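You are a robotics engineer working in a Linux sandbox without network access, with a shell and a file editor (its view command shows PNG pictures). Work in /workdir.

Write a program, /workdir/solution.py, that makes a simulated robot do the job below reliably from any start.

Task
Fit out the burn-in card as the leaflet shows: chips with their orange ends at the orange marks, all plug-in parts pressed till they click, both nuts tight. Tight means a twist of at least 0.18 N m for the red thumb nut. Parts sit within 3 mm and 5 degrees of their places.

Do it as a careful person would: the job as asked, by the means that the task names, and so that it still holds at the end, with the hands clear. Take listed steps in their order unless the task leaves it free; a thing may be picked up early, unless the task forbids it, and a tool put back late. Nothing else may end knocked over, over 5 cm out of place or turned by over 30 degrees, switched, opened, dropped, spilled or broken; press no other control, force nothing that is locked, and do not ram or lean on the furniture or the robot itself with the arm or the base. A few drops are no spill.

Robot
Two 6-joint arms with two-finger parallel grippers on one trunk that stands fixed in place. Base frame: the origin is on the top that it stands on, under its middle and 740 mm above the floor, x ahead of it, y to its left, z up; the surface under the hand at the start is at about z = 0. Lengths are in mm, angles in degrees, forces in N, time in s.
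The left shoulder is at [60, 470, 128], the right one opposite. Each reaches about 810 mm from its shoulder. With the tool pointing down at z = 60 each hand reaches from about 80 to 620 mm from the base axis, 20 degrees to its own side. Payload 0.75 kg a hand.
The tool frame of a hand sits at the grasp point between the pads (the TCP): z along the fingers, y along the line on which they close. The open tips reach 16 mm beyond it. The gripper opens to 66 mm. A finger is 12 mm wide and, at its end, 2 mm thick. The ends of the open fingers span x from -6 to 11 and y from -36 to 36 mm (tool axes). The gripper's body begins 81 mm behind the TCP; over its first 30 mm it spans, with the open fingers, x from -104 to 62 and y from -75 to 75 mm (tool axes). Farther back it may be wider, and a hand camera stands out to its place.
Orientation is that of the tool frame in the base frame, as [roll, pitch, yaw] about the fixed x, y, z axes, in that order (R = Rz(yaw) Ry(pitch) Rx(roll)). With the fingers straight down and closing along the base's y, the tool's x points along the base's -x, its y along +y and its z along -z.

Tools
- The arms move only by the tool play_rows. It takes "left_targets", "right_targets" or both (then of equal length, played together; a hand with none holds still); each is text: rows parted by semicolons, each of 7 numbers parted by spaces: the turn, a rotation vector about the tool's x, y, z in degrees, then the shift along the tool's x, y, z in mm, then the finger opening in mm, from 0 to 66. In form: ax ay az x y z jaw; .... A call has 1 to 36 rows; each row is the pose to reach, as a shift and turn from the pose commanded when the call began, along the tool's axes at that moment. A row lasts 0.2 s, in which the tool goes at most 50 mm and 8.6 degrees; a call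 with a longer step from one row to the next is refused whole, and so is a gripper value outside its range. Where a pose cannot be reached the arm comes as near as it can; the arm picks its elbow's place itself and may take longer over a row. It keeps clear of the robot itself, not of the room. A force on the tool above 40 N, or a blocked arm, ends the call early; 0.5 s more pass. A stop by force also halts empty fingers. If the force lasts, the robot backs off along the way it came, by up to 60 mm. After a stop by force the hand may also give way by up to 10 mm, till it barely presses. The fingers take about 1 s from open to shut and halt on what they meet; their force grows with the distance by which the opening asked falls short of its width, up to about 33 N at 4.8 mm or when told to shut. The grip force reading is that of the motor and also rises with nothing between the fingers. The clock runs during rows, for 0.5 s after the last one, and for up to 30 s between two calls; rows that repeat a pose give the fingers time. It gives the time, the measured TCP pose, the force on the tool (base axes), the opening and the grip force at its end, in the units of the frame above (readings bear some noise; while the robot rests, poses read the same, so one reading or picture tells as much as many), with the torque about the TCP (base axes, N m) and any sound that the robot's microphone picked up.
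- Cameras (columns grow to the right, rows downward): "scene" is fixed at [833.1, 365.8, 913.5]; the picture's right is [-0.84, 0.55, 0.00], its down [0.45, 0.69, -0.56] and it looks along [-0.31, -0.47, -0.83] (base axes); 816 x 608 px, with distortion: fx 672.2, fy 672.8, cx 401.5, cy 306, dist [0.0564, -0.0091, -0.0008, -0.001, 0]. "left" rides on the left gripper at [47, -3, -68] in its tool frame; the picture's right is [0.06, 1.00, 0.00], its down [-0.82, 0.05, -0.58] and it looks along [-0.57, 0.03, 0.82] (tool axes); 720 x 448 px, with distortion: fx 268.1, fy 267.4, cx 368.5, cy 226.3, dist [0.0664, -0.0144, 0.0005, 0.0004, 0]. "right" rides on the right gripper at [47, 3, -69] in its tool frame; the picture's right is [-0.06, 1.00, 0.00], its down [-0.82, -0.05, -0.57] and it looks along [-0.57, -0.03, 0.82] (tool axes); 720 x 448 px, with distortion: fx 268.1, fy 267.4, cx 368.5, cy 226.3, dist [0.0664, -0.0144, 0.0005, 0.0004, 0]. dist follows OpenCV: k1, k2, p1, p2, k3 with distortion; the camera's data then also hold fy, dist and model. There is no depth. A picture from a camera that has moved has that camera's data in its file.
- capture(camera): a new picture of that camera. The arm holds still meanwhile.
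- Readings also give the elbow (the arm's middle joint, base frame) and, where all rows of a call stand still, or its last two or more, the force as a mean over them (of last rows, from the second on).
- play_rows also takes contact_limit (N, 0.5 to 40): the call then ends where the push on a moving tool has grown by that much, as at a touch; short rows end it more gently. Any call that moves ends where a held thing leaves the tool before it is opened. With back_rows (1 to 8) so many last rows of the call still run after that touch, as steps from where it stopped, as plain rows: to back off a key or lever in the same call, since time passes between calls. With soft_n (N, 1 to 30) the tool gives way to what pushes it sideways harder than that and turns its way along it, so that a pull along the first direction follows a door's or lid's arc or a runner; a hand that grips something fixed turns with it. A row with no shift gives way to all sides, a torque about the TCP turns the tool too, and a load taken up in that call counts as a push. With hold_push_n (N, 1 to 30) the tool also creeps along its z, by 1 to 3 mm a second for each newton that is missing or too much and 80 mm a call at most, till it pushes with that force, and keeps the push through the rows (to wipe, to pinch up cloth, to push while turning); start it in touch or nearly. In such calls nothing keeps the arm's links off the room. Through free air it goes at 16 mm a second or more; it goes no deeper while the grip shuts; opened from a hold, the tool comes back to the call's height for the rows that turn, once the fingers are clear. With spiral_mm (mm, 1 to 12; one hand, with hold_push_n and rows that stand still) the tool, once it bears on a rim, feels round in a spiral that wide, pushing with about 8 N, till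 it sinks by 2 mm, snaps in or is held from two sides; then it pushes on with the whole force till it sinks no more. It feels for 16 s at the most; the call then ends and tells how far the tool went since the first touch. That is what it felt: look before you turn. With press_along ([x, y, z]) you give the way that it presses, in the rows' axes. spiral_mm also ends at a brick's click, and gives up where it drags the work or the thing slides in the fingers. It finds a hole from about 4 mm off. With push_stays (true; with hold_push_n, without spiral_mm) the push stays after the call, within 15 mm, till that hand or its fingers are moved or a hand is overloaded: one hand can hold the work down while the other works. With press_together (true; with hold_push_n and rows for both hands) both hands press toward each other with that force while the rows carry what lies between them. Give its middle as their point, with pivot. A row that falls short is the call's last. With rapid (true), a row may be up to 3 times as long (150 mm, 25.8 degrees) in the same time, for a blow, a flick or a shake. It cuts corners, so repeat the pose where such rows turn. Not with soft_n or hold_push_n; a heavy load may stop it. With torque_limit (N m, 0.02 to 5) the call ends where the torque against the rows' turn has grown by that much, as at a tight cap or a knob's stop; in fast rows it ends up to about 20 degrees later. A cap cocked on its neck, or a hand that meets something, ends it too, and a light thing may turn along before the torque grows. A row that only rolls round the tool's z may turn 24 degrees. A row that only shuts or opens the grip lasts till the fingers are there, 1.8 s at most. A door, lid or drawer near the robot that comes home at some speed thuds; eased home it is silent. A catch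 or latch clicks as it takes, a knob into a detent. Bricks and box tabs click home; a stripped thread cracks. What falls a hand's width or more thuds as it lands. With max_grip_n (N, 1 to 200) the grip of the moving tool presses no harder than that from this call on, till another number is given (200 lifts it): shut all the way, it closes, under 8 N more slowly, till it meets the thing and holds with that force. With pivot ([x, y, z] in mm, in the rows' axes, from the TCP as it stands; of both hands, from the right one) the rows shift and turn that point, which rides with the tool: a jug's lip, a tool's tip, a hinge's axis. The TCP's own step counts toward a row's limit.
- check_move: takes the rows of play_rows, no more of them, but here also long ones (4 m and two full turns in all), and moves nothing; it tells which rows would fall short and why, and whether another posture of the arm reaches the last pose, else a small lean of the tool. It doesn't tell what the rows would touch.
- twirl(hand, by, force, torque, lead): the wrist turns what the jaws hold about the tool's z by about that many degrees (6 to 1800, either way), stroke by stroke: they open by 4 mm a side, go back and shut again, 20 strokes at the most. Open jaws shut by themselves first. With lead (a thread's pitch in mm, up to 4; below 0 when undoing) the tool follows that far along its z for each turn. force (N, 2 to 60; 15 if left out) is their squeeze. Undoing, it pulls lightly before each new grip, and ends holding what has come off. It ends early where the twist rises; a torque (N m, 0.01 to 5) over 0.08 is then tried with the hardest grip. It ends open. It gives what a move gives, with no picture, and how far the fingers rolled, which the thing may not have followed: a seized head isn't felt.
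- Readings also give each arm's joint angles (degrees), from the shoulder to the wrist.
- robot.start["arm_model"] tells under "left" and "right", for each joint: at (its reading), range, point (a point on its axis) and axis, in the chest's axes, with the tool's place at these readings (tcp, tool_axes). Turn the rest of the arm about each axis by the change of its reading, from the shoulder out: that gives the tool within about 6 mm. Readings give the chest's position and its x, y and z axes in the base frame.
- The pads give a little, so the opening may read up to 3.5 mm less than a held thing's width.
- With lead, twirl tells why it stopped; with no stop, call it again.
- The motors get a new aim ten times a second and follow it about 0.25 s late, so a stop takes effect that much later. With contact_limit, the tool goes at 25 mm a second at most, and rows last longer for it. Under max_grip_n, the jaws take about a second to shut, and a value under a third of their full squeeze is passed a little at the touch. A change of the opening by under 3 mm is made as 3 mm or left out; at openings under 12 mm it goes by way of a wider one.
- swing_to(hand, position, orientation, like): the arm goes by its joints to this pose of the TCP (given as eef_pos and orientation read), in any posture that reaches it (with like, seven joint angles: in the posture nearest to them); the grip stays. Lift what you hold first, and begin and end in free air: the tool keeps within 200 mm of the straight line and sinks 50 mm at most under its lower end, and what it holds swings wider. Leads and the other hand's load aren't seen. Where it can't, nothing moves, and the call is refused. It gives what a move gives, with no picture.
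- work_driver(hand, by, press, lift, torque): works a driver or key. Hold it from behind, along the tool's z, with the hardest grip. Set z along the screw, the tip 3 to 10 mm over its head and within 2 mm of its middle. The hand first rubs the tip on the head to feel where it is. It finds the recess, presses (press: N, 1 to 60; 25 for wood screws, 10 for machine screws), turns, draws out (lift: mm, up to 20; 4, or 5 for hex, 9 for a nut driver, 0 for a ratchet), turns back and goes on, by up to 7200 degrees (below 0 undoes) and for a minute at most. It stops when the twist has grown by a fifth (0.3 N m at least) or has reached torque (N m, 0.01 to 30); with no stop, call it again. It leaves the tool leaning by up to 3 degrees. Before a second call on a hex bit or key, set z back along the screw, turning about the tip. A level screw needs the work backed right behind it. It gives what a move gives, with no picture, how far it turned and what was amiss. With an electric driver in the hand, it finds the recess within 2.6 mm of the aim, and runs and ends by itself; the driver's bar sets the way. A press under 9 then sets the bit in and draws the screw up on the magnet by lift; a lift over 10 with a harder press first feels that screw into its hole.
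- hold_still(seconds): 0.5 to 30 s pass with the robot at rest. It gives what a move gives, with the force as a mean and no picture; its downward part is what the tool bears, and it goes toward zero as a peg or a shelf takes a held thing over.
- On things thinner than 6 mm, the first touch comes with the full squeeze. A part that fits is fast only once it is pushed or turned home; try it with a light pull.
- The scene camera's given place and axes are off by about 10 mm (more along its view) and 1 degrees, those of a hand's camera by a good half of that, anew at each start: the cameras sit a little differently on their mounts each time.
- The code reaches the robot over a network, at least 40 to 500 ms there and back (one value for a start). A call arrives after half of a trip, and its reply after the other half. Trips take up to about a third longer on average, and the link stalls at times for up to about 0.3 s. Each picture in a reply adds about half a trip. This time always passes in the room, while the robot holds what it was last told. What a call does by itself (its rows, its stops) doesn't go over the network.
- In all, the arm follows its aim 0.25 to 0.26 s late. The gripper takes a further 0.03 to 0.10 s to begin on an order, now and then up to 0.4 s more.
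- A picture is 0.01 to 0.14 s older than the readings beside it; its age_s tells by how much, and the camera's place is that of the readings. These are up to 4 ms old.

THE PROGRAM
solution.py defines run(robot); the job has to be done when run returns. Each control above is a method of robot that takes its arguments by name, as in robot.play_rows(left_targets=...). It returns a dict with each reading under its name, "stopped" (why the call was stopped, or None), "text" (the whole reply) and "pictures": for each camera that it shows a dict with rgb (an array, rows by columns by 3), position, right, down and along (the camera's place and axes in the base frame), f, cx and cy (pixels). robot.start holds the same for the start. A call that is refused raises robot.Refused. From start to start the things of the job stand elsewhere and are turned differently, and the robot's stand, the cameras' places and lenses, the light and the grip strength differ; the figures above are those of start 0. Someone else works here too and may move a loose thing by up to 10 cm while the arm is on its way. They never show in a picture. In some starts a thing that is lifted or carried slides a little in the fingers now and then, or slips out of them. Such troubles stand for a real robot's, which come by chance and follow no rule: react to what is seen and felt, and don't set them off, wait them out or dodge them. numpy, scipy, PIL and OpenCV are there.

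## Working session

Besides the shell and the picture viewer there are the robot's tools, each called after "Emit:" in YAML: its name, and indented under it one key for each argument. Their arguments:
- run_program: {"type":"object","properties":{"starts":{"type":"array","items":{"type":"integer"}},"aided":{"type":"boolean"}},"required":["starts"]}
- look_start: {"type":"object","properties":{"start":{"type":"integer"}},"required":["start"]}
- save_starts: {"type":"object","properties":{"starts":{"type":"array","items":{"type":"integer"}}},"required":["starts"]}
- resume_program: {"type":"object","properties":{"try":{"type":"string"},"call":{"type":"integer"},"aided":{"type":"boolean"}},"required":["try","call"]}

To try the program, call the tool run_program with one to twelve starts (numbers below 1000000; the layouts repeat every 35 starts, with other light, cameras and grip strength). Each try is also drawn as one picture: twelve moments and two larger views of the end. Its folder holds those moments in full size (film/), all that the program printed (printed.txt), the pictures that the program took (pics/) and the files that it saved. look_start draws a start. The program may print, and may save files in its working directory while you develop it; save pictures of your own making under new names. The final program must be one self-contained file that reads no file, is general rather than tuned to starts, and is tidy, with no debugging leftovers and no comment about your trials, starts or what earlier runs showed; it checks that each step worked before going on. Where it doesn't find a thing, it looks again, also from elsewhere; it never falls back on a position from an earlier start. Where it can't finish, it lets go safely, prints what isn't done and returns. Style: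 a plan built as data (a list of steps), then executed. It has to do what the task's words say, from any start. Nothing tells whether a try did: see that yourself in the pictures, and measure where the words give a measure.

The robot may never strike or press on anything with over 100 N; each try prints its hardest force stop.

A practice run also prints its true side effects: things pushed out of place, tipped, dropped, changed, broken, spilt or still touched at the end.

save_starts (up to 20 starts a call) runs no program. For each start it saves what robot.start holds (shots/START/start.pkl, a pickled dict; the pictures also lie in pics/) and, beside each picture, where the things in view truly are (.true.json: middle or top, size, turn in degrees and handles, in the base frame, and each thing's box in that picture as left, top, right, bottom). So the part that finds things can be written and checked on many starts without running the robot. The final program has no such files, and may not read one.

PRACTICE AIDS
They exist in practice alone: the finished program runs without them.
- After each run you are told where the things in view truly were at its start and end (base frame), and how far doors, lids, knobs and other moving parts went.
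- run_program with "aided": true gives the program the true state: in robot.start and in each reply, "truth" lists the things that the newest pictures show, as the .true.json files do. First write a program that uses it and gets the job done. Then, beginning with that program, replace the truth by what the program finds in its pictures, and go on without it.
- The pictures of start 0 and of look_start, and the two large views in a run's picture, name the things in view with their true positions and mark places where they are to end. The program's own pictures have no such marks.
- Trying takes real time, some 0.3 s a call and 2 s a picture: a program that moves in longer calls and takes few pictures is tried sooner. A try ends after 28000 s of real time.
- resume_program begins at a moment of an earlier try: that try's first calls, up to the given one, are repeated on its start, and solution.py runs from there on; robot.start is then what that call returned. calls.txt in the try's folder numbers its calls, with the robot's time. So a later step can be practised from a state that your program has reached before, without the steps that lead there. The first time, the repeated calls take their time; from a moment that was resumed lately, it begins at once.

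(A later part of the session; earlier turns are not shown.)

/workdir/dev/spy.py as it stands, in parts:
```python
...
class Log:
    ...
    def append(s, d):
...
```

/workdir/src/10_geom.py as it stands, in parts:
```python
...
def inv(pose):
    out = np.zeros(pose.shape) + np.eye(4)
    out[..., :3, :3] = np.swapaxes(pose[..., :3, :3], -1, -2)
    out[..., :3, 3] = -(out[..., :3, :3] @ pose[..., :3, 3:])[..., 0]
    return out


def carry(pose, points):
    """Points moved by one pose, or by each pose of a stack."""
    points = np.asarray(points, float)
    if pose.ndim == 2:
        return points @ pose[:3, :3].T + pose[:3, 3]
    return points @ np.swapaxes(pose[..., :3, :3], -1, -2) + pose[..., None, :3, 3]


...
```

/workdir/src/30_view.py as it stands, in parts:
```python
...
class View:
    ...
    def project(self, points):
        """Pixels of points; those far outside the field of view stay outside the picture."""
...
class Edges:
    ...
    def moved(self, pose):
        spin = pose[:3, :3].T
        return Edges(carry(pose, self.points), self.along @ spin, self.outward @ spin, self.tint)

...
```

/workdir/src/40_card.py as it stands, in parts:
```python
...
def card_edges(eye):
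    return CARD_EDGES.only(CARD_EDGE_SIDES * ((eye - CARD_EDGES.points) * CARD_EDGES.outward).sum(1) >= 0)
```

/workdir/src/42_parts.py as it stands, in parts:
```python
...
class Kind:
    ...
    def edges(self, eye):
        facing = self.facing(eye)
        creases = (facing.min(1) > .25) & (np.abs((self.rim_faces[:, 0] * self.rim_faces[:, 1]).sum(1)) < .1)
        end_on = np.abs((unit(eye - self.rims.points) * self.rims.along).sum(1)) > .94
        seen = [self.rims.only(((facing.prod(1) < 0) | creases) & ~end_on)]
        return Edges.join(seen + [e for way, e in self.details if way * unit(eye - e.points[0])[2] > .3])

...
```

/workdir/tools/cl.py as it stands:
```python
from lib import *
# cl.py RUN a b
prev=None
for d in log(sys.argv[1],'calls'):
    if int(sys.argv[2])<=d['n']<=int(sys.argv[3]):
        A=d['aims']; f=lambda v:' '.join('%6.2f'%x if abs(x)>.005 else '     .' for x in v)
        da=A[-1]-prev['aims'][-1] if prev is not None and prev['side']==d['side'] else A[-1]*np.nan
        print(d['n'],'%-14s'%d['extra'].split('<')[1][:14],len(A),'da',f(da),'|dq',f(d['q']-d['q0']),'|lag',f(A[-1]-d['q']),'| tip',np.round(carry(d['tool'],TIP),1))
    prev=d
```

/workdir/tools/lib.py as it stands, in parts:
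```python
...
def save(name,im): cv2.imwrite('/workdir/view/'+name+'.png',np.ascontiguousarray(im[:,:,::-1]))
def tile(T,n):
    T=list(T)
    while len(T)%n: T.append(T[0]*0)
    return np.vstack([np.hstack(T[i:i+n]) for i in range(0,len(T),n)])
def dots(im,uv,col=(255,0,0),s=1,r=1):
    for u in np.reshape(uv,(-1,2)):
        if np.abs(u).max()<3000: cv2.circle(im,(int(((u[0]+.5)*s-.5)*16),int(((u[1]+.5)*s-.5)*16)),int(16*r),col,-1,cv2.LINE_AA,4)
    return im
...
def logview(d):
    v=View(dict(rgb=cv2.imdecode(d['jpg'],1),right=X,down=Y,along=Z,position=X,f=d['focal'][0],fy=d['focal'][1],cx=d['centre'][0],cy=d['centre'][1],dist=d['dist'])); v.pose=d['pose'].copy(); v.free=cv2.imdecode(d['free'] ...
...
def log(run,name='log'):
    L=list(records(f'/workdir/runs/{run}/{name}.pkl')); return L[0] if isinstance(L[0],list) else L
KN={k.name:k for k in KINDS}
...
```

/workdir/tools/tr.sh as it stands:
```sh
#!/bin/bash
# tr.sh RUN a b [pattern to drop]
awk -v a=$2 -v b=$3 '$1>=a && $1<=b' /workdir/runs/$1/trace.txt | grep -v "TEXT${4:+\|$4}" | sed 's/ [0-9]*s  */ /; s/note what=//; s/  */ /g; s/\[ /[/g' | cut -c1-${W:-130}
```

```bash
cd /workdir && grep -l "heard.*pop" runs/*/trace.txt; grep -h "heard" runs/*/trace.txt | sed 's/^[0-9]* [0-9]*s //' | cut -c1-50 | sort | uniq -c | sort -rn | head; cd tools; cat > tamps.py <<'E'
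from lib import *
for run in sys.argv[1:]:
    try: L=log(run)
    except Exception as e: continue
    kind=None; out=None
    for d in L:
        t=d.get('tag')
        if t=='move': kind=d['kind']
        if t=='note' and d['what']=='pressed':
            if out: print(out)
            out=None if d['clicked'] else '%s %d %-8s left %.1f'%(run,d['n'],kind[:8],d['left'])
        elif out and t=='note' and d['what']=='tamp': out+=' | T%.1f'%d['left']
        elif out and t=='press' and '|' in out: out+=' %d:%.1f%s'%(d['force'],d['strayed'][2],'*' if d['clicked'] else '')
    if out: print(out)
E
python tamps.py $(ls ../runs | grep "^02[0-4]") | cut -c1-170
```

```text
runs/012_start0/trace.txt
runs/012_start4/trace.txt
runs/013_start0/trace.txt
runs/021_start2/trace.txt
runs/022_start11/trace.txt
runs/024_start14/trace.txt
    248 TEXT play_rows ['heard: snap']
      6 TEXT play_rows ['heard: pop']
      1 TEXT play_rows ['heard: thud']
      1 TEXT play_rows ['heard: thud', 'stopped in row 7 (
      1 TEXT play_rows ['heard: snap', 'stopped in row 2 (
      1   press force=8 strayed=[0.7 0.2 0.1] read=[ 9.3 1
      1   press force=8 strayed=[0.1 0.  0. ] read=[-6.  -
      1   press force=8 strayed=[-1.2 -4.1 -0.1] read=[-5.
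      1   press force=8 strayed=[-1.  -0.1 -2.8] read=[ 2.
      1   press force=8 strayed=[-0.7 -1.4 -3.8] read=[ 0.
021_start2 1478 yellow l left -0.1 | T-0.2 12:-0.2 17:-0.3 21:-0.4 25:-0.4 14:-0.1 18:-4.9*
021_start3 129 chip     left 2.0 | T0.7 12:-0.2 17:-0.4 21:-1.4* 14:-1.2*
022_start0 1306 blue loa left 2.4
022_start10 855 chip     left 1.8 | T0.6 12:-0.1 17:-0.8*
022_start2 504 chip     left 0.1 | T1.8 12:-0.1 17:-0.2 21:-0.9* 14:-3.9*
022_start2 1868 white lo left 6.1
022_start2 1894 white lo left 5.9
022_start2 1921 white lo left 5.7
022_start2 1946 white lo left 4.9 | T-4.7 14:-1.0 18:-1.4 21:-1.5 24:-1.8
022_start2 2088 white lo left 4.2 | T0.0 12:-0.3 17:-0.4 21:-3.2* 14:-0.6 18:-4.1*
022_start2 2283 fuse hol left 1.7 | T0.5 12:-0.5 17:-0.8 21:-3.0*
022_start6 258 chip     left 1.7 | T0.1 12:-0.1 17:-1.4*
022_start9 918 chip     left 3.1
022_start9 957 chip     left 3.0
022_start9 1007 chip     left 2.9 | T0.6 12:-0.5 17:-0.7 21:-0.8
024_start13 2082 shorting left 3.0 | T-7.2 14:-0.7 18:-4.4*
024_start14 110 chip     left -0.4 | T1.0 12:-0.1 18:-0.1 24:-0.2 | T1.0 12:-0.0 20:-0.1 | T7.3 | T1.2 12:0.0 18:-0.1 24:-0.1 | T7.6 14:-0.0 18:-0.0 21:-0.0 24:-0.0
024_start14 320 chip     left 2.7 | T-0.8 12:-0.2 18:-0.9*
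024_start14 444 chip     left 1.4 | T0.7 12:-0.5 18:-0.9 24:-1.7*
024_start15 112 chip     left 0.2
024_start15 223 chip     left 0.6 | T1.0 12:-0.3 18:-0.9* 14:-0.9 18:-4.7*
024_start15 1708 shorting left 3.0 | T-0.0 12:-1.8 | T-1.6 12:-0.4 20:-0.4
024_start16 1640 fuse hol left 3.1 | T1.1 12:-0.2 18:-4.0* 14:-3.8*
024_start18 468 chip     left 1.2 | T1.1 12:-0.2 18:-1.2* 14:-0.8 18:-4.1*
024_start2 1103 white lo left 2.8 | T0.3 12:-2.3 | T-1.1 12:-0.3* 14:-0.7 18:-3.2*
024_start21 243 chip     left 3.1 | T-1.4 12:-1.4* 14:-0.6 18:-3.6*
024_start21 1127 blue loa left 2.3 | T1.1 12:-0.1 18:-2.3* 14:-0.9 18:-4.1*
024_start22 1995 relay    left 2.3
024_start6 1104 yellow l left 5.6
024_start6 1146 yellow l left 5.6
024_start6 1190 yellow l left 5.1 | T-6.1 14:-0.8 18:-4.2*
024_start8 1406 blue loa left 3.2 | T0.4 12:-0.1 18:-2.8* 14:-0.5 18:-4.3*
024_start8 1751 relay    left 5.5
```

```bash
cd /workdir/tools && ./tr.sh 024_start18 135 330 | head -70; ./tr.sh 021_start2 1465 1480; grep -n "pop" ../runs/022_start11/trace.txt
```

```text
142 hold [-0.1 -0.1 0.3 -0.3 1.1 0.1] [0.1 -0.1 0.2 -0.6 -2. 0. ] [(59, 71), (66, 71)]
142 card [-0.4 0.2 -0.1 0.2 -0. -0.1] 87 106
149 line hop=(0, 0) error=[1.1 0.8 3.2 0.1 -0.3 -0.1]
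152 touch below=0.5 error=[0. -0.5 -0.5 -0.4 0.3 -0.1]
154 hold [0. -0.1 0.2 -0.5 -2. 0.1] [0. -0.1 0.3 -0.5 -2.1 0.1] [(66, 71), (66, 71)]
154 touch below=0.6 corner=-0.3 error=[0. -0.4 -0.6 -0.3 0.5 -0.1] clicked=False
158 hold [0. -0.1 0.3 -0.5 -2. 0.1] [-0. -0.1 0.3 -0.5 -2.2 0.1] [(64, 71), (63, 71)]
158 card [-0.3 -0.2 0.1 0.2 0. -0. ] 86 108
162 line hop=(0, 0) error=[0.1 0.5 2.6 -0.2 -0.1 -0.2]
165 touch below=0.6 error=[-0.2 0.2 -0.6 -0.4 0.1 -0.1]
167 hold [0.1 -0. 0.1 -0.6 -1.8 0. ] [0.1 -0. 0.1 -0.6 -1.9 0. ] [(65, 71), (66, 71)]
167 touch below=0.7 corner=0.3 error=[-0.2 0.2 -0.7 -0.4 0.1 -0.2] clicked=False
174 hold [0.2 -0. 0.1 -0.5 -1.5 0. ] [0.2 -0. 0.1 -0.5 -1.7 0. ] [(65, 71), (65, 71)]
174 card [-0.4 -0. -0.3 0.1 0.1 0. ] 86 110
181 line hop=(1, 0) error=[0. -0.1 2.2 0.4 -0.1 -0.2]
184 touch below=0.1 error=[1. 0.3 -0.1 0.6 -0.2 -0.1]
186 hold [0.4 -0. -0. -0.4 -1.1 -0.1] [0.3 -0. -0. -0.4 -1.3 -0.1] [(65, 71), (65, 71)]
186 touch below=0.5 corner=0.3 error=[1. -0.2 -0.5 0.5 -0.2 0. ] clicked=False
190 hold [-0.2 -0.1 0.3 -0.2 1.5 0.1] [0.1 -0. 0.2 -0.6 -2.4 0. ] [(60, 71), (64, 71)]
190 card [-0.2 -0. -0.2 0.1 0. -0. ] 85 113
199 line hop=(-1, 0) error=[-0.1 0.1 1.1 -0.4 0.2 0.2]
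202 touch below=0.9 error=[-1.1 0.2 -0.9 -0.7 0.5 0.2]
204 hold [-0. -0.1 0.3 -0.4 -2.3 0.1] [-0.1 -0.1 0.3 -0.4 -2.5 0.1] [(64, 71), (63, 71)]
204 touch below=1.0 corner=0.1 error=[-1.2 0.2 -1. -0.7 0.6 0.3] clicked=False
208 hold [0.2 -0. 0.1 -0.4 -1.8 -0. ] [0.2 -0. 0.1 -0.5 -1.9 -0. ] [(66, 71), (67, 71)]
208 card [-0.1 0. -0.1 0.2 0.1 -0. ] 90 112
216 line hop=(0, 0.9) error=[0.3 -0.2 3. -0.4 0.4 0. ]
219 touch below=0.3 error=[0.3 0. -0.3 -0.5 0.6 0. ]
221 hold [-0. -0.1 0.2 -0.2 1.5 0. ] [0.1 -0. 0.1 -0.5 -2. 0. ] [(63, 71), (66, 71)]
221 touch below=0.4 corner=-0.4 error=[0.3 0. -0.4 -0.5 0.6 0. ] clicked=False
227 hold [0. -0. 0.2 -0.5 -2.2 -0. ] [0.1 -0. 0.1 -0.5 -2.5 -0.1] [(64, 71), (66, 71)]
227 card [-0.2 0. -0.1 0.1 0. -0. ] 92 112
228 line hop=(0, -0.9) error=[0.2 0.3 2.6 0.3 -0. 0.1]
231 touch below=0.7 error=[0. 0.1 -0.7 0.1 0.1 0.1]
233 hold [0. -0. 0.1 -0.2 0.9 0. ] [0.1 -0. 0.1 -0.6 -2.1 -0. ] [(57, 71), (66, 71)]
233 touch below=0.8 corner=-0.1 error=[0. 0. -0.8 -0. 0.1 0.2] clicked=False
238 hold [-0.2 -0.1 0.2 -0.3 1.9 0.3] [0.1 -0. 0.1 -0.5 -2.4 -0. ] [(59, 71), (66, 71)]
238 card [-0.2 0.1 -0.2 0.2 0.1 -0. ] 89 113
246 line hop=(1, 0.9) error=[0.6 0.2 1.5 0.3 -0.3 -0.2]
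249 touch below=0.4 error=[-0.2 0.7 -0.4 0.5 0.1 -0.1]
251 hold [-0.1 -0.1 0.2 -0.1 0.7 -0.1] [0.2 -0. 0. -0.4 -1.9 -0.1] [(56, 71), (67, 71)]
251 touch below=0.5 corner=0.1 error=[-0.2 0.7 -0.5 0.7 0.3 -0.1] clicked=False
255 hold [-0. -0.1 0.2 -0.1 -0. -0.1] [0.1 -0. 0.1 -0.4 -2.4 -0.1] [(54, 71), (67, 71)]
255 card [-0.3 -0. -0.1 0.2 0. 0. ] 87 106
267 line hop=(-1, -0.9) error=[0. 0.3 2.3 0.1 -0.6 0. ]
270 touch below=0.6 error=[0.5 0.8 -0.6 -0. -0.7 0.1]
272 hold [0.1 -0. 0.1 -0.4 -2.2 -0. ] [0.1 -0. 0.2 -0.4 -2.4 -0. ] [(66, 71), (67, 71)]
272 touch below=0.7 corner=0.0 error=[0.5 0.8 -0.7 -0.1 -1. 0.3] clicked=False
276 hold [0.3 -0. -0. -0.4 -1.7 -0.1] [0.3 -0. -0. -0.5 -1.9 -0.1] [(65, 71), (66, 71)]
276 card [-0.4 0.2 -0.3 0.2 0.1 -0. ] 88 111
285 line hop=(1, -0.9) error=[1.3 1.9 2.1 0.4 -0.7 -0.1]
287 touch below=-1.4 error=[1.1 1.6 1.4 0.3 -0.6 -0.2]
289 hold [-0.2 -0.1 0.2 -0.1 1.8 0.3] [-0.2 -0.1 0.2 -0.1 2.1 0.3] [(59, 71), (60, 71)]
289 touch below=-1.4 corner=-2.1 error=[1.1 1.6 1.4 0.3 -0.6 -0.2] clicked=False
296 hold [-0.1 -0.1 0.1 -0.1 1.8 0.1] [0.2 -0. 0. -0.5 -2.5 -0.1] [(58, 71), (68, 71)]
296 card [-0.4 0.1 -0.2 0.1 0. -0. ] 84 107
304 line hop=(-1, 0.9) error=[0.5 0.5 3.5 0.3 -0.3 0.2]
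307 touch below=-0.2 error=[0.6 -0.7 0.2 -0.2 -0.2 0.2]
309 hold [-0. -0.1 0.3 -0.4 -2.1 0. ] [-0.1 -0.1 0.3 -0.5 -2.6 -0. ] [(68, 71), (68, 71)]
309 touch below=0.3 corner=-0.4 error=[0.6 -0.3 -0.3 -0.1 -0.1 0.1] clicked=False
313 hold [-0.2 -0.1 0.3 -0.1 1.4 0.1] [0. -0.1 0.2 -0.4 -2.4 -0. ] [(61, 71), (66, 71)]
313 card [0.1 0.4 0.6 0.3 -0. 0.1] 85 108
317 hold [0.1 -0.1 0.1 -0.4 -2. -0. ] [0.1 -0. 0.1 -0.5 -2.2 -0. ] [(66, 71), (66, 71)]
317 card [-0.2 0.1 -0.2 0.1 0.1 0. ] 91 110
324 line hop=(2, 0) error=[0.4 0.4 1.9 0.6 -0.1 -0.2]
326 touch below=-0.4 error=[0. -0.3 0.4 0.2 -0.1 -0.1]
328 hold [0.5 -0. -0.1 -0.2 -1. -0.1] [0.5 -0. -0.1 -0.2 -1.1 -0.1] [(53, 71), (55, 71)]
328 touch below=0.1 corner=-0.5 error=[-0. -1.1 -0.1 0.1 -0.1 -0.1] clicked=False
1469 line hop=(0, 0) error=[-0.4 0. 0.4 -0.1 0.1 -0.1]
1472 touch below=1.6 error=[-0.4 0.1 -1.6 -0.1 0.1 -0. ]
1474 hold [-0.3 0.3 0.2 0.6 -1.1 0.1] [-0.3 0.3 0.2 0.6 -1.1 0.1] [(45, 45), (45, 45)]
1474 touch below=5.7 corner=5.6 error=[-0.4 -0. -5.7 0. 0.1 -0. ] clicked=False
1475 press force=14 strayed=[0.2 0.1 -1.4] read=[0.1 -0.1 22.2] clicked=False
1476 press force=18 strayed=[0.2 0.1 -1.5] read=[0.6 1.6 27.2] clicked=False
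1477 press force=21 strayed=[0.2 0.1 -1.6] read=[-5.5 -4.9 28.2] clicked=False
1478 press force=24 strayed=[0.2 0.1 -1.6] read=[-0.9 0.1 33.5] clicked=False
1478 pressed left=-0.1 clicked=False
102:220 438s TEXT play_rows ['heard: pop']
```

```bash
cd /workdir/tools && ./tr.sh 024_start18 118 142;  ./tr.sh 024_start18 379 400; cat > hv2.py <<'E'
from lib import *
# hv2.py RUN n,n cols x0 y0 x1 y1 scale : held part and card edges
run=sys.argv[1]; L=log(run); V={d['n']:d for d in L if d.get('tag')=='view'}; T=[]
x0,y0,x1,y1=map(int,sys.argv[4:8]); s=float(sys.argv[8])
for n in sys.argv[2].split(','):
    k=min(V,key=lambda k:abs(k-int(n))); v=logview(V[k]); im=cv2.resize(v.rgb[y0:y1,x0:x1],None,fx=s,fy=s,interpolation=cv2.INTER_CUBIC)
    C=[d for d in L if d.get('tag')=='cardfit' and d['n']<=k][-1]['pose']
    dots(im,v.project(card_edges(carry(inv(C),v.eye)).moved(C).points)-(x0,y0),(255,0,255),s,1.5)
    H=[d for d in L if d.get('tag')=='hold' and d['n']==k]
    if H:
        P=H[0]['tool']@H[0]['hold']; dots(im,v.project(KN[H[0]['kind']].edges(carry(inv(P),v.eye)).moved(P).points)-(x0,y0),(255,255,0),s,1.5)
    cv2.putText(im,str(k),(5,20),0,.6,(255,255,0),2); T.append(im)
save('a',tile(T,int(sys.argv[3])))
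E
python hv2.py 024_start18 158,167,379,385 2 260 70 480 230 3.2
```

```text
120 refit chip n2 m0.95 tilt3 [584.5 -269.6 14.3] moved 1
120 label kind=chip sharpness=[1.8 -1.7 -1.7 1.8] contrast=[10. 5. 0. 0.]
120 move chip [584.5 -269.5 14.3] z [-0. 0. 1.] right w34 [0. 0. 2.] 0>0 c0.9 final
130 pick error=[-2.2 -0. -6.6 -0.2 0.5 0.3] depth=6.7
134 hold [-0.1 -0.1 0.3 -0.1 2.4 0.2] [-0. -0.1 0.3 -0.2 2.9 0.3] [(56, 71), (57, 71)]
134 card [-0.6 -0. -0.2 0. 0.2 -0. ] 110 129
142 hold [-0.1 -0.1 0.3 -0.3 1.1 0.1] [0.1 -0.1 0.2 -0.6 -2. 0. ] [(59, 71), (66, 71)]
142 card [-0.4 0.2 -0.1 0.2 -0. -0.1] 87 106
379 hold [0.3 0.2 -0.7 -0. 0.4 -0.1] [0.3 0.2 -0.7 0. 0.3 0. ] [(50, 66), (52, 66)]
379 card [-0.4 0.2 0.2 0.3 -0.1 -0. ] 87 118
384 line hop=(0, 0) error=[0.5 0.2 3. 0.5 -0.2 -0.1]
387 touch below=3.0 error=[-0.1 0. -3. 0.3 0.5 0.2]
389 hold [-0.8 0.1 0.6 0.2 -0.9 -0.2] [0.3 0.2 -2.8 -0. 10.2 -0.1] [(37, 65), (45, 69)]
389 touch below=4.3 corner=5.3 error=[0.4 0.1 -4.3 0.5 0.6 0.1] clicked=True
389 pressed left=-0.3 clicked=True
392 == chip at U3
396 refit chip n2 m0.84 tilt3 [578.7 -333.4 15.1] moved 1
396 label kind=chip sharpness=[1.8 -1.7 -1.7 1.8] contrast=[10. 2. 0. 0.]
396 move chip [578.8 -333.5 14.3] z [-0. 0. 1.] right w34 [0. 0. 2.] 15>15 c1.0 final
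```

View /workdir/view/a.png

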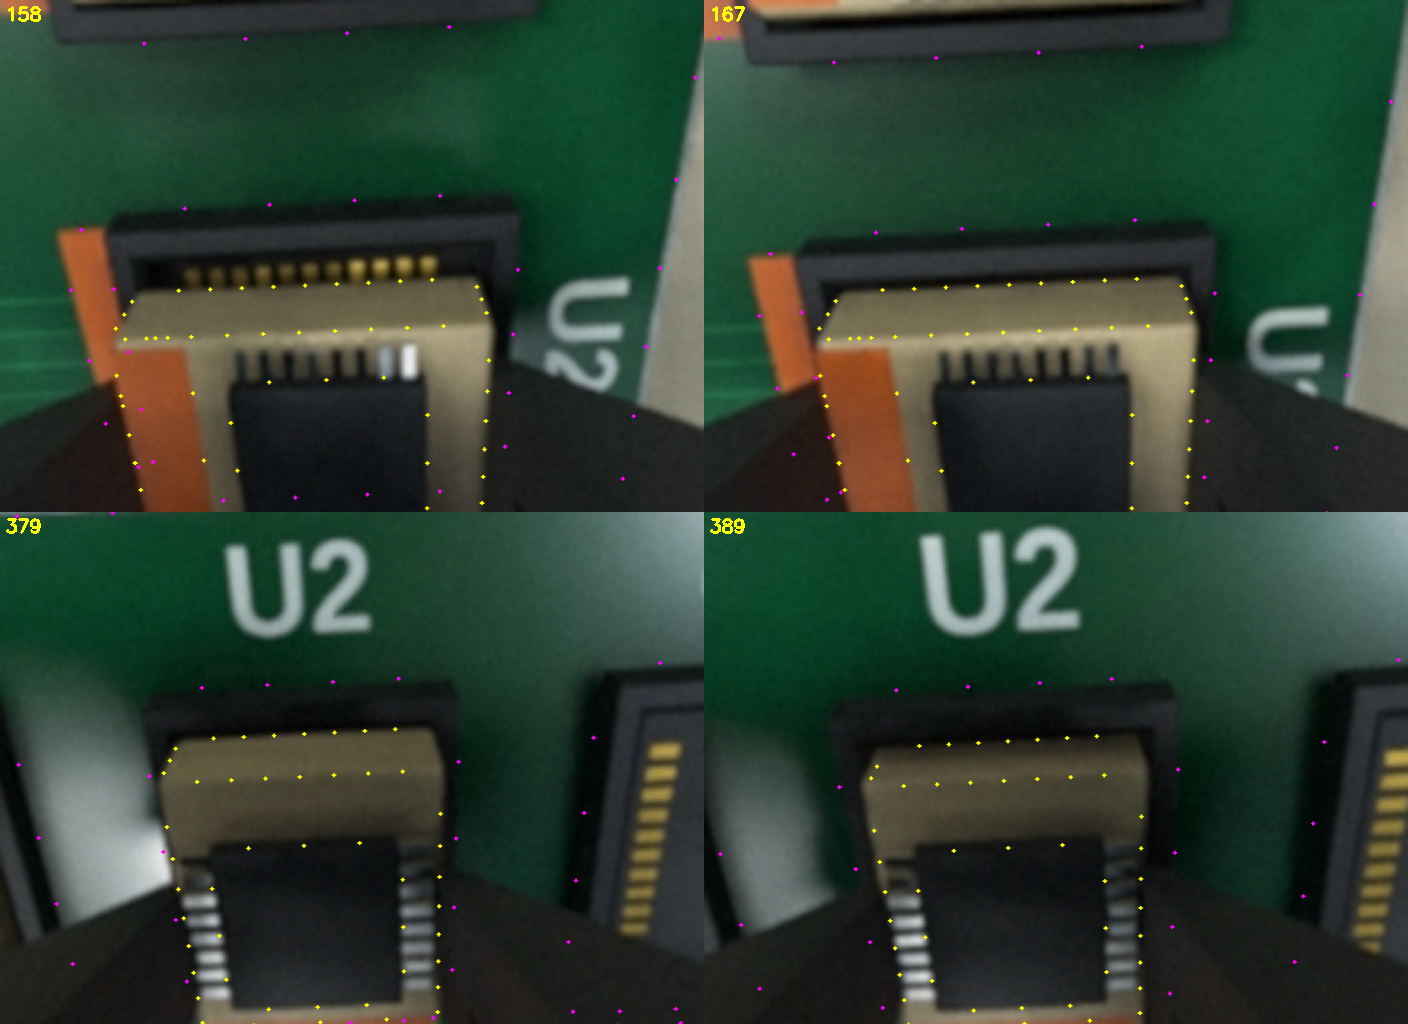

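```bash
cd /workdir/tools && python cl.py 024_start18 120 131; python - <<'E'
from lib import *
import glob
Z_=[]
for run in [os.path.basename(p) for p in glob.glob('/workdir/runs/024*')]:
    for d in log(run):
        if d.get('tag')=='note' and d['what']=='pick': Z_.append((d['error'][2],np.linalg.norm(d['error'][:2]),run,d['n']))
Z_.sort(); z=np.array([a[0] for a in Z_]); xy=np.array([a[1] for a in Z_])
print(len(z),np.percentile(z,[1,5,25,50,75,95,99]),np.percentile(xy,[50,75,95,99]))
for a in Z_[:12]: print('%.1f %.1f %s %d'%a)
for a in sorted(Z_,key=lambda a:-a[1])[:8]: print('%.1f %.1f %s %d'%a)
E
```

```text
121 drop_follow    5 da  -7.50   8.21 -17.40  16.92  12.88 -32.32 |dq  -7.40   8.08 -17.02  16.81  12.38 -32.43 |lag  -0.10  -0.22  -1.30   0.03   0.65  -0.01 | tip [ 584.2 -269.6   58.4]
123 drop_follow    3 da   0.51  -2.87   7.13  -0.93  -7.67   0.91 |dq   0.33  -0.43   4.69  -0.71  -6.03   0.93 |lag   0.08  -2.66   1.15  -0.19  -0.99  -0.02 | tip [ 588.7 -267.2   38.2]
124 drop_follow    2 da  -0.01  -0.24   0.25  -0.05  -0.25  -0.37 |dq   0.04  -0.39   1.22  -0.25  -0.98  -0.22 |lag   0.03  -2.51   0.18   0.01  -0.26  -0.18 | tip [ 588.2 -267.9   35.7]
125 step           3 da      .   2.79      .      .      .      . |dq  -0.01   0.61   0.31   0.03  -0.17  -0.19 |lag   0.03  -0.34  -0.13  -0.03  -0.09   0.01 | tip [ 586.6 -268.5   28. ]
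126 step           2 da      .   0.08      .      .      .      . |dq  -0.02   0.15   0.21  -0.03  -0.15  -0.01 |lag   0.05  -0.40  -0.35   0.01   0.06   0.02 | tip [ 586.1 -269.    25.4]
127 step           2 da      .  -2.59      .      .      .      . |dq   0.04  -0.35  -0.34  -0.03   0.60   0.02 |lag   0.01  -2.63      .   0.03  -0.54      . | tip [ 585.8 -268.8   30.7]
128 step           2 da      .   2.49      .      .      .      . |dq   0.01   0.04   0.60      .  -0.95   0.03 |lag   0.01  -0.19  -0.60   0.03   0.41  -0.03 | tip [ 586.7 -268.4   27.2]
129 step           3 da      .   0.52      .      .      .      . |dq   0.02   1.00  -0.51      .   0.44   0.03 |lag  -0.02  -0.67  -0.09   0.03  -0.03  -0.06 | tip [ 585.4 -268.7   19.7]
130 step           3 da      .   0.80      .      .      .      . |dq  -0.01   0.80   0.39   0.16  -0.07   0.01 |lag  -0.01  -0.67  -0.48  -0.12   0.03  -0.06 | tip [ 582.3 -269.3    9.7]
131 pick           1 da      .      .      .      .      .      . |dq   0.01   0.03  -0.04      .  -0.01   0.01 |lag  -0.01  -0.70  -0.44  -0.12   0.04  -0.07 | tip [ 582.4 -269.2    9.6]
359 [-3.9  -2.18 -0.89 -0.13  0.51  1.17  3.01] [1.02 1.53 2.24 2.8 ]
-6.6 2.2 024_start18 130
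-4.6 2.8 024_start14 294
-4.2 2.7 024_start21 354
-3.9 2.7 024_start13 2164
-3.9 0.7 024_start21 216
-3.3 1.2 024_start15 199
-3.0 0.6 024_start21 1396
-3.0 1.5 024_start13 165
-3.0 0.3 024_start21 1544
-2.9 1.8 024_start13 1692
-2.9 1.3 024_start15 164
-2.7 1.6 024_start22 1756
10.2 3.5 024_start14 390
-1.8 2.9 024_start22 2033
-4.6 2.8 024_start14 294
0.7 2.8 024_start14 255
-0.5 2.8 024_start22 1945
-3.9 2.7 024_start13 2164
-4.2 2.7 024_start21 354
-0.3 2.6 024_start16 1561
```

```bash
cd /workdir/tools && ./tr.sh 024_start6 1040 1105 "press force"; python hv2.py 024_start6 1100,1142,1173,1186 2 260 60 480 220 3.2
```

```text
1041 hold [-0.2 0.2 -1.3 0.2 0.3 -0.2] [0.3 0.2 -1.6 0.1 13.2 0.1] [(22, 24), (24, 24)]
1041 card [-0.4 -0.2 -0.1 -0.3 0. 0.1] 72 84
1046 line hop=(0, 0) error=[0.5 -0.1 0.6 -0.1 -0.5 0. ]
1048 touch below=0.8 error=[0.6 -0. -0.8 0.2 -0.1 -0.3]
1050 hold [0.9 0.5 -3. 0.2 0.3 -0.1] [-0.5 0.2 -1.7 0.1 -4.4 -0.2] [(19, 24), (22, 24)]
1050 touch below=2.6 corner=0.5 error=[0.2 0. -2.6 0.3 0. -0.4] clicked=False
1054 hold [0.1 0.2 -1.5 0. 0.3 -0. ] [-0.8 0.2 -1.2 0.1 -4.2 -0.1] [(19, 24), (24, 24)]
1054 card [-0.3 -0.3 -0.6 -0.4 -0. 0.1] 71 84
1062 line hop=(0, 0) error=[1.3 0.5 3.8 0.3 -0.3 -0.1]
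1065 touch below=0.0 error=[0.3 0.2 -0. 0.2 0.1 0. ]
1067 hold [1.1 0.6 -3.4 0.2 0.3 -0.1] [0.7 0.2 -1.4 0.1 14. -0. ] [(21, 24), (23, 24)]
1067 touch below=1.7 corner=-0.6 error=[0.4 0.2 -1.7 0.4 0.2 -0.1] clicked=False
1072 hold [0.1 0.2 -1.5 0. 0.3 -0.1] [1.4 0.2 -0.5 0.1 8.7 -0.1] [(23, 24), (24, 24)]
1072 card [-0.4 -0.1 -0.4 -0.3 0. 0.1] 68 84
1077 line hop=(1, 0) error=[0.1 1. 2.3 0.1 -0. 0. ]
1080 touch below=0.1 error=[0.3 1.1 -0.1 0.2 0.2 -0. ]
1082 hold [1.4 0.6 -3.6 0.2 0.4 -0.2] [-0.5 0.2 -1.6 0.1 -4.8 -0.3] [(21, 24), (24, 24)]
1082 touch below=2.1 corner=-0.5 error=[0.4 1. -2.1 0.4 0.3 -0.4] clicked=False
1086 hold [0.6 0.2 -1.3 -0. 0.3 0.1] [1.4 0.2 -1.3 0. 12.1 0.1] [(16, 24), (23, 24)]
1086 card [-0.2 -0.5 -0.3 -0.4 0.1 0.1] 68 80
1095 line hop=(-1, 0) error=[0.3 0.2 1.3 0.5 0.1 0.2]
1098 touch below=1.0 error=[0.5 -0.3 -1. 0.5 0.3 0.3]
1100 hold [-0.4 -0. 0.9 0.1 -3.8 -0.1] [0.8 0. 0.5 0. 0.3 0.1] [(23, 24), (24, 24)]
1100 touch below=0.9 corner=1.4 error=[0.4 -0.2 -0.9 0.8 0.4 0.3] clicked=False
1104 pressed left=5.6 clicked=False
```

View /workdir/view/a.png

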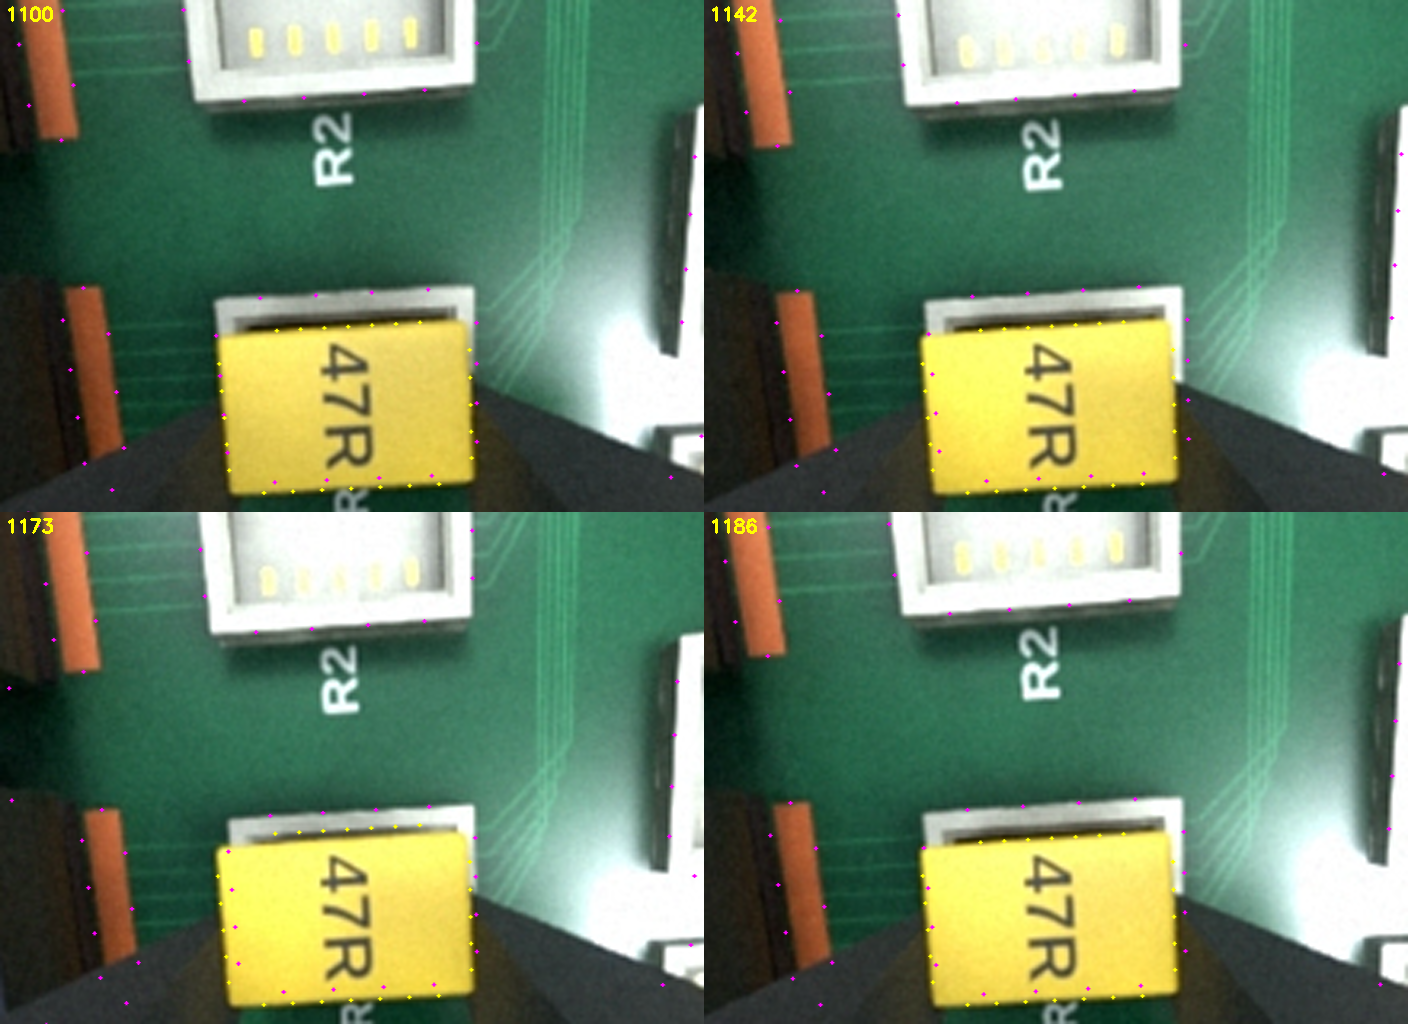

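```bash
cd /workdir/tools && cat hops.py; python hops.py $(ls ../runs | grep ^024) | cut -c1-200 | tail -40; grep -n "move yellow" ../runs/024_start6/trace.txt | cut -c1-150
```

```text
from lib import *
runs=sys.argv[1:]
out=[]
for run in runs:
    A=log(run); C={d['n']:d for d in log(run,'calls')}; cur=None
    for d in A:
        t=d.get('tag')
        if t=='move' and d['move'] and d['move'][4]:
            cur=dict(run=run,n=d['n'],kind=d['kind'],side=d['move'][0],lean=np.degrees(np.arccos(-(d['move'][3]@d['move'][1])[2,2])),cost=d['move'][5],hops=0,q=None,err=[]); out.append(cur)
        if t=='line' and cur:
            cur['hops']+=1; c=C.get(d['n']) or C.get(d['n']-1) or C.get(d['n']-2); cur['q']=c['q'] if c else cur['q']
        if t=='touch' and cur and 'corner' not in d: cur['err'].append(np.hypot(*d['error'][:2]))
out=[o for o in out if o['q'] is not None]
for lo,hi in ((15,35),(35,45),(45,55),(55,70),(70,90),(90,170)):
    S=[o for o in out if lo<=o['q'][2]<hi and o['kind']!='clamp bar']
    print(lo,hi,len(S),'hops',[o['hops'] for o in S],'err %.2f'%np.mean([e for o in S for e in o['err']]), 'lean %.0f'%np.mean([o['lean'] for o in S]))
for k in KN:
    S=[o for o in out if o['kind']==k]; print(k,[(o['hops'],int(o['q'][2]),int(o['lean'])) for o in S if o['hops']>1 or k=='clamp bar'],len(S))
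15 35 1 hops [2] err 0.65 lean 45
35 45 10 hops [1, 1, 1, 1, 1, 1, 1, 1, 1, 1] err 0.50 lean 32
45 55 26 hops [2, 1, 2, 1, 1, 1, 2, 2, 1, 1, 1, 1, 1, 1, 1, 1, 3, 1, 3, 1, 1, 1, 1, 1, 1, 1] err 0.78 lean 22
55 70 75 hops [2, 1, 1, 1, 2, 1, 1, 1, 1, 1, 1, 1, 1, 1, 1, 1, 1, 1, 1, 1, 1, 1, 1, 1, 12, 1, 1, 1, 1, 1, 1, 1, 1, 1, 1, 1, 1, 1, 1, 1, 1, 1, 1, 1, 1, 1, 1, 1, 1, 2, 1, 1, 1, 1, 1, 1, 1, 1, 1, 1, 1, 1
70 90 73 hops [1, 1, 1, 1, 1, 1, 1, 1, 1, 1, 2, 1, 1, 1, 1, 1, 1, 1, 1, 1, 1, 1, 1, 1, 1, 1, 1, 1, 1, 1, 1, 1, 2, 1, 1, 1, 1, 1, 1, 1, 1, 1, 1, 1, 1, 1, 1, 1, 1, 1, 1, 1, 1, 1, 1, 1, 1, 1, 1, 1, 8, 1,
90 170 16 hops [1, 1, 2, 1, 3, 1, 1, 1, 1, 1, 1, 1, 1, 2, 1, 1] err 1.00 lean 15
clamp bar [(9, 70, 29), (2, 75, 14), (6, 73, 29), (3, 88, 15), (8, 54, 29), (8, 55, 29), (8, 79, 29), (6, 72, 29), (1, 54, 15), (1, 78, 0), (1, 44, 44), (2, 76, 29), (9, 89, 29), (3, 78, 29), (1, 49, 
chip [(2, 67, 0), (12, 68, 0), (2, 73, 15)] 45
heat sink [(2, 52, 15), (2, 70, 0), (2, 76, 0), (2, 64, 15)] 47
thumb nut [(2, 60, 10), (2, 92, 5), (2, 52, 25), (3, 106, 25), (3, 53, 25), (3, 52, 15)] 20
yellow load module [(8, 85, 30)] 11
red load module [] 10
white load module [(2, 92, 45)] 11
blue load module [] 10
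fuse holder [] 18
relay [(2, 58, 15)] 9
shorting plug [(2, 33, 45), (2, 49, 45), (2, 51, 45)] 20
344:1021 1886s move yellow load module [ 379.5 -395.9   16.8] z [-0.4 -0.9 -0. ] right w28 [ 0. -3.  6.] 60>30 c2.6 final
424:1213 2200s move yellow load module [ 481.9 -184.7   39.2] z [-0.   0.9  0.4] right w28 [-0. -3.  0.] 21>45 c1.9 [ 314. -378.   14.]
429:1244 2256s move yellow load module [ 312.3 -379.2   14. ] z [0. 0. 1.] right w28 [-0.  0. -3.] 0>0 c0.2 final
```

```bash
cd /workdir/tools && ./tr.sh 024_start2 785 800; ./tr.sh 024_start2 950 960; ./tr.sh 024_start2 1020 1036; echo; ./tr.sh 024_start16 2030 2043;  ./tr.sh 024_start16 2105 2119; echo;  ./tr.sh 024_start13 1940 1970; echo; ./tr.sh 024_start18 1855 1886
```

```text
787 axle error=[0. -1. 0.1]
789 twists twists=[0.0, 0.48] error=[-0.9 -0.3 -0.2]
793 card [0.1 -0.1 0.3 -0. -0.1 -0.2] 21 22
793 off error=[0.2 -0. -0.8 0. 0.1 -0.5]
793 == yellow load module at R1
797 refit yellow n2 m0.94 tilt0 [281.4 -393.4 8.6] moved 1
797 label kind=yellow load module sharpness=[0.4 -0.5 0.8 0.6] contrast=[19. 0. 0. 0.]
797 MISHAP there is no clear way for the right arm
797 == recover
798 == yellow load module at R1
951 == white load module at R3
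955 refit white n2 m0.73 tilt1 [223.2 -303.9 8.4] moved 1
955 label kind=white load module sharpness=[0.9 0.5 -0.6 0.6] contrast=[0. 0. 0. 21.]
957 label kind=white load module sharpness=[0.9 0.6 1. 0.6] contrast=[0. 0. 0. 21.]
957 MISHAP there is no clear way for the right arm
957 == recover
958 == white load module at R3
1020 hold [-0.9 -0. -0.1 0.1 -0.1 -0.2] [-0.3 -0.5 -8.2 0. -1.7 -0.6] [(16, 28), (17, 28)]
1020 card [0.9 0.6 -0.8 0.4 -0. -0.3] 20 31
1033 line hop=(0, 0) error=[-0.8 3.4 11.1 -1.1 0.1 -0.5]
1035 touch below=-10.1 error=[-1. 3.1 10.1 -1.7 -0.3 -0.2]
1035 MISHAP the white load module meets something over its place
1035 == recover

2040 line hop=(0, 0) error=[-0.1 -0. 8.9 0.8 0.6 0.2]
2042 touch below=-8.8 error=[-0.1 -0. 8.8 0.8 0.6 0.1]
2042 MISHAP the shorting plug meets something over its place
2042 == recover
2108 hold [-0.3 0.1 -2.1 -0. -1. 0.1] [3.7 0.2 4.8 0.1 6.8 0.1] [(16, 26), (22, 26)]
2108 card [0. 0.7 -0.1 0.3 0.1 0.1] 23 27
2116 line hop=(0, 0) error=[0.6 0.6 5.2 0.5 0. 0. ]
2118 touch below=-5.2 error=[0.7 0.7 5.2 0.4 0.1 0. ]
2118 MISHAP the shorting plug meets something over its place
2118 == recover

1945 pick error=[0.5 0. -0.4 0.2 -0.6 -0.5] depth=9.8
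1949 hold [0.4 0.3 -0.7 0.1 -0.3 -0.1] [0.4 0.2 -0.6 0.2 -3.5 -0.2] [(19, 26), (25, 32)]
1949 card [-2. 1. 0. 0. -0.1 0.2] 46 52
1954 hold [-0.6 0.2 0.9 0.2 0.7 -0.1] [-0.5 0.2 0.3 0.2 7.7 -0.1] [(13, 26), (20, 26)]
1954 card [-1.8 1.2 0. 0.2 0. 0.1] 27 30
1964 hold [1.2 -0. -1.7 0. -1.2 -0.1] [0.7 0. -0.2 0.1 -6.6 -0.1] [(21, 26), (24, 26)]
1964 card [-1.8 1.5 -0. 0.2 -0.1 0.2] 36 38
1967 hold [0. -0. 0.1 0.1 0.2 -0.2] [0.9 0. -0.2 0.1 -6.6 -0.2] [(17, 26), (21, 26)]
1967 card [-2. -1. 0.1 0.3 -0. 0.2] 23 28
1969 MISHAP the shorting plug does not line up with its place
1969 == recover

1859 down error=[-1. 0.1 -0.9 0.4 0.3 0. ] left=-0.9
1862 MISHAP no hand can get at the fuse holder
1862 == recover
1863 == fuse holder at F1
1865 refit fuse h n1 m0.87 tilt1 [290.8 247.4 5.4] moved 1
1865 move fuse holder [290.8 247.4 6.3] z [-0. 1. -0.] NONE
1867 refit fuse h n1 m0.59 tilt0 [592.1 323.9 13.9] moved 1
1869 refit fuse h n2 m0.62 tilt0 [592. 324.1 14.3] moved 0
1869 move fuse holder [592. 324.1 14.3] z [0.5 -0.9 0. ] NONE
1869 MISHAP no hand can get at the fuse holder
1869 == recover
1870 == fuse holder at F1
1872 refit fuse h n1 m0.80 tilt1 [290.8 247.6 5.2] moved 1
1872 move fuse holder [290.8 247.6 6.3] z [-0. 1. 0.] NONE
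1874 refit fuse h n1 m0.57 tilt1 [591.9 323.6 13.6] moved 1
1876 refit fuse h n2 m0.64 tilt1 [592.1 323.9 14. ] moved 1
1876 move fuse holder [592.1 323.9 14.3] z [0.5 -0.9 -0. ] NONE
1876 MISHAP no hand can get at the fuse holder
1876 == recover
1877 == fuse holder at F1
1879 refit fuse h n1 m0.78 tilt2 [290.8 247.6 5. ] moved 1
1879 move fuse holder [290.8 247.6 6.3] z [0. 1. 0.] NONE
1881 refit fuse h n1 m0.59 tilt0 [591.9 323.7 13.7] moved 1
1883 refit fuse h n2 m0.62 tilt1 [591.9 324. 14.1] moved 0
1885 refit fuse h n3 m0.66 tilt1 [591.9 324. 14.4] moved 0
1885 move fuse holder [591.9 324. 14.3] z [0.5 -0.9 0. ] NONE
1885 MISHAP no hand can get at the fuse holder
```

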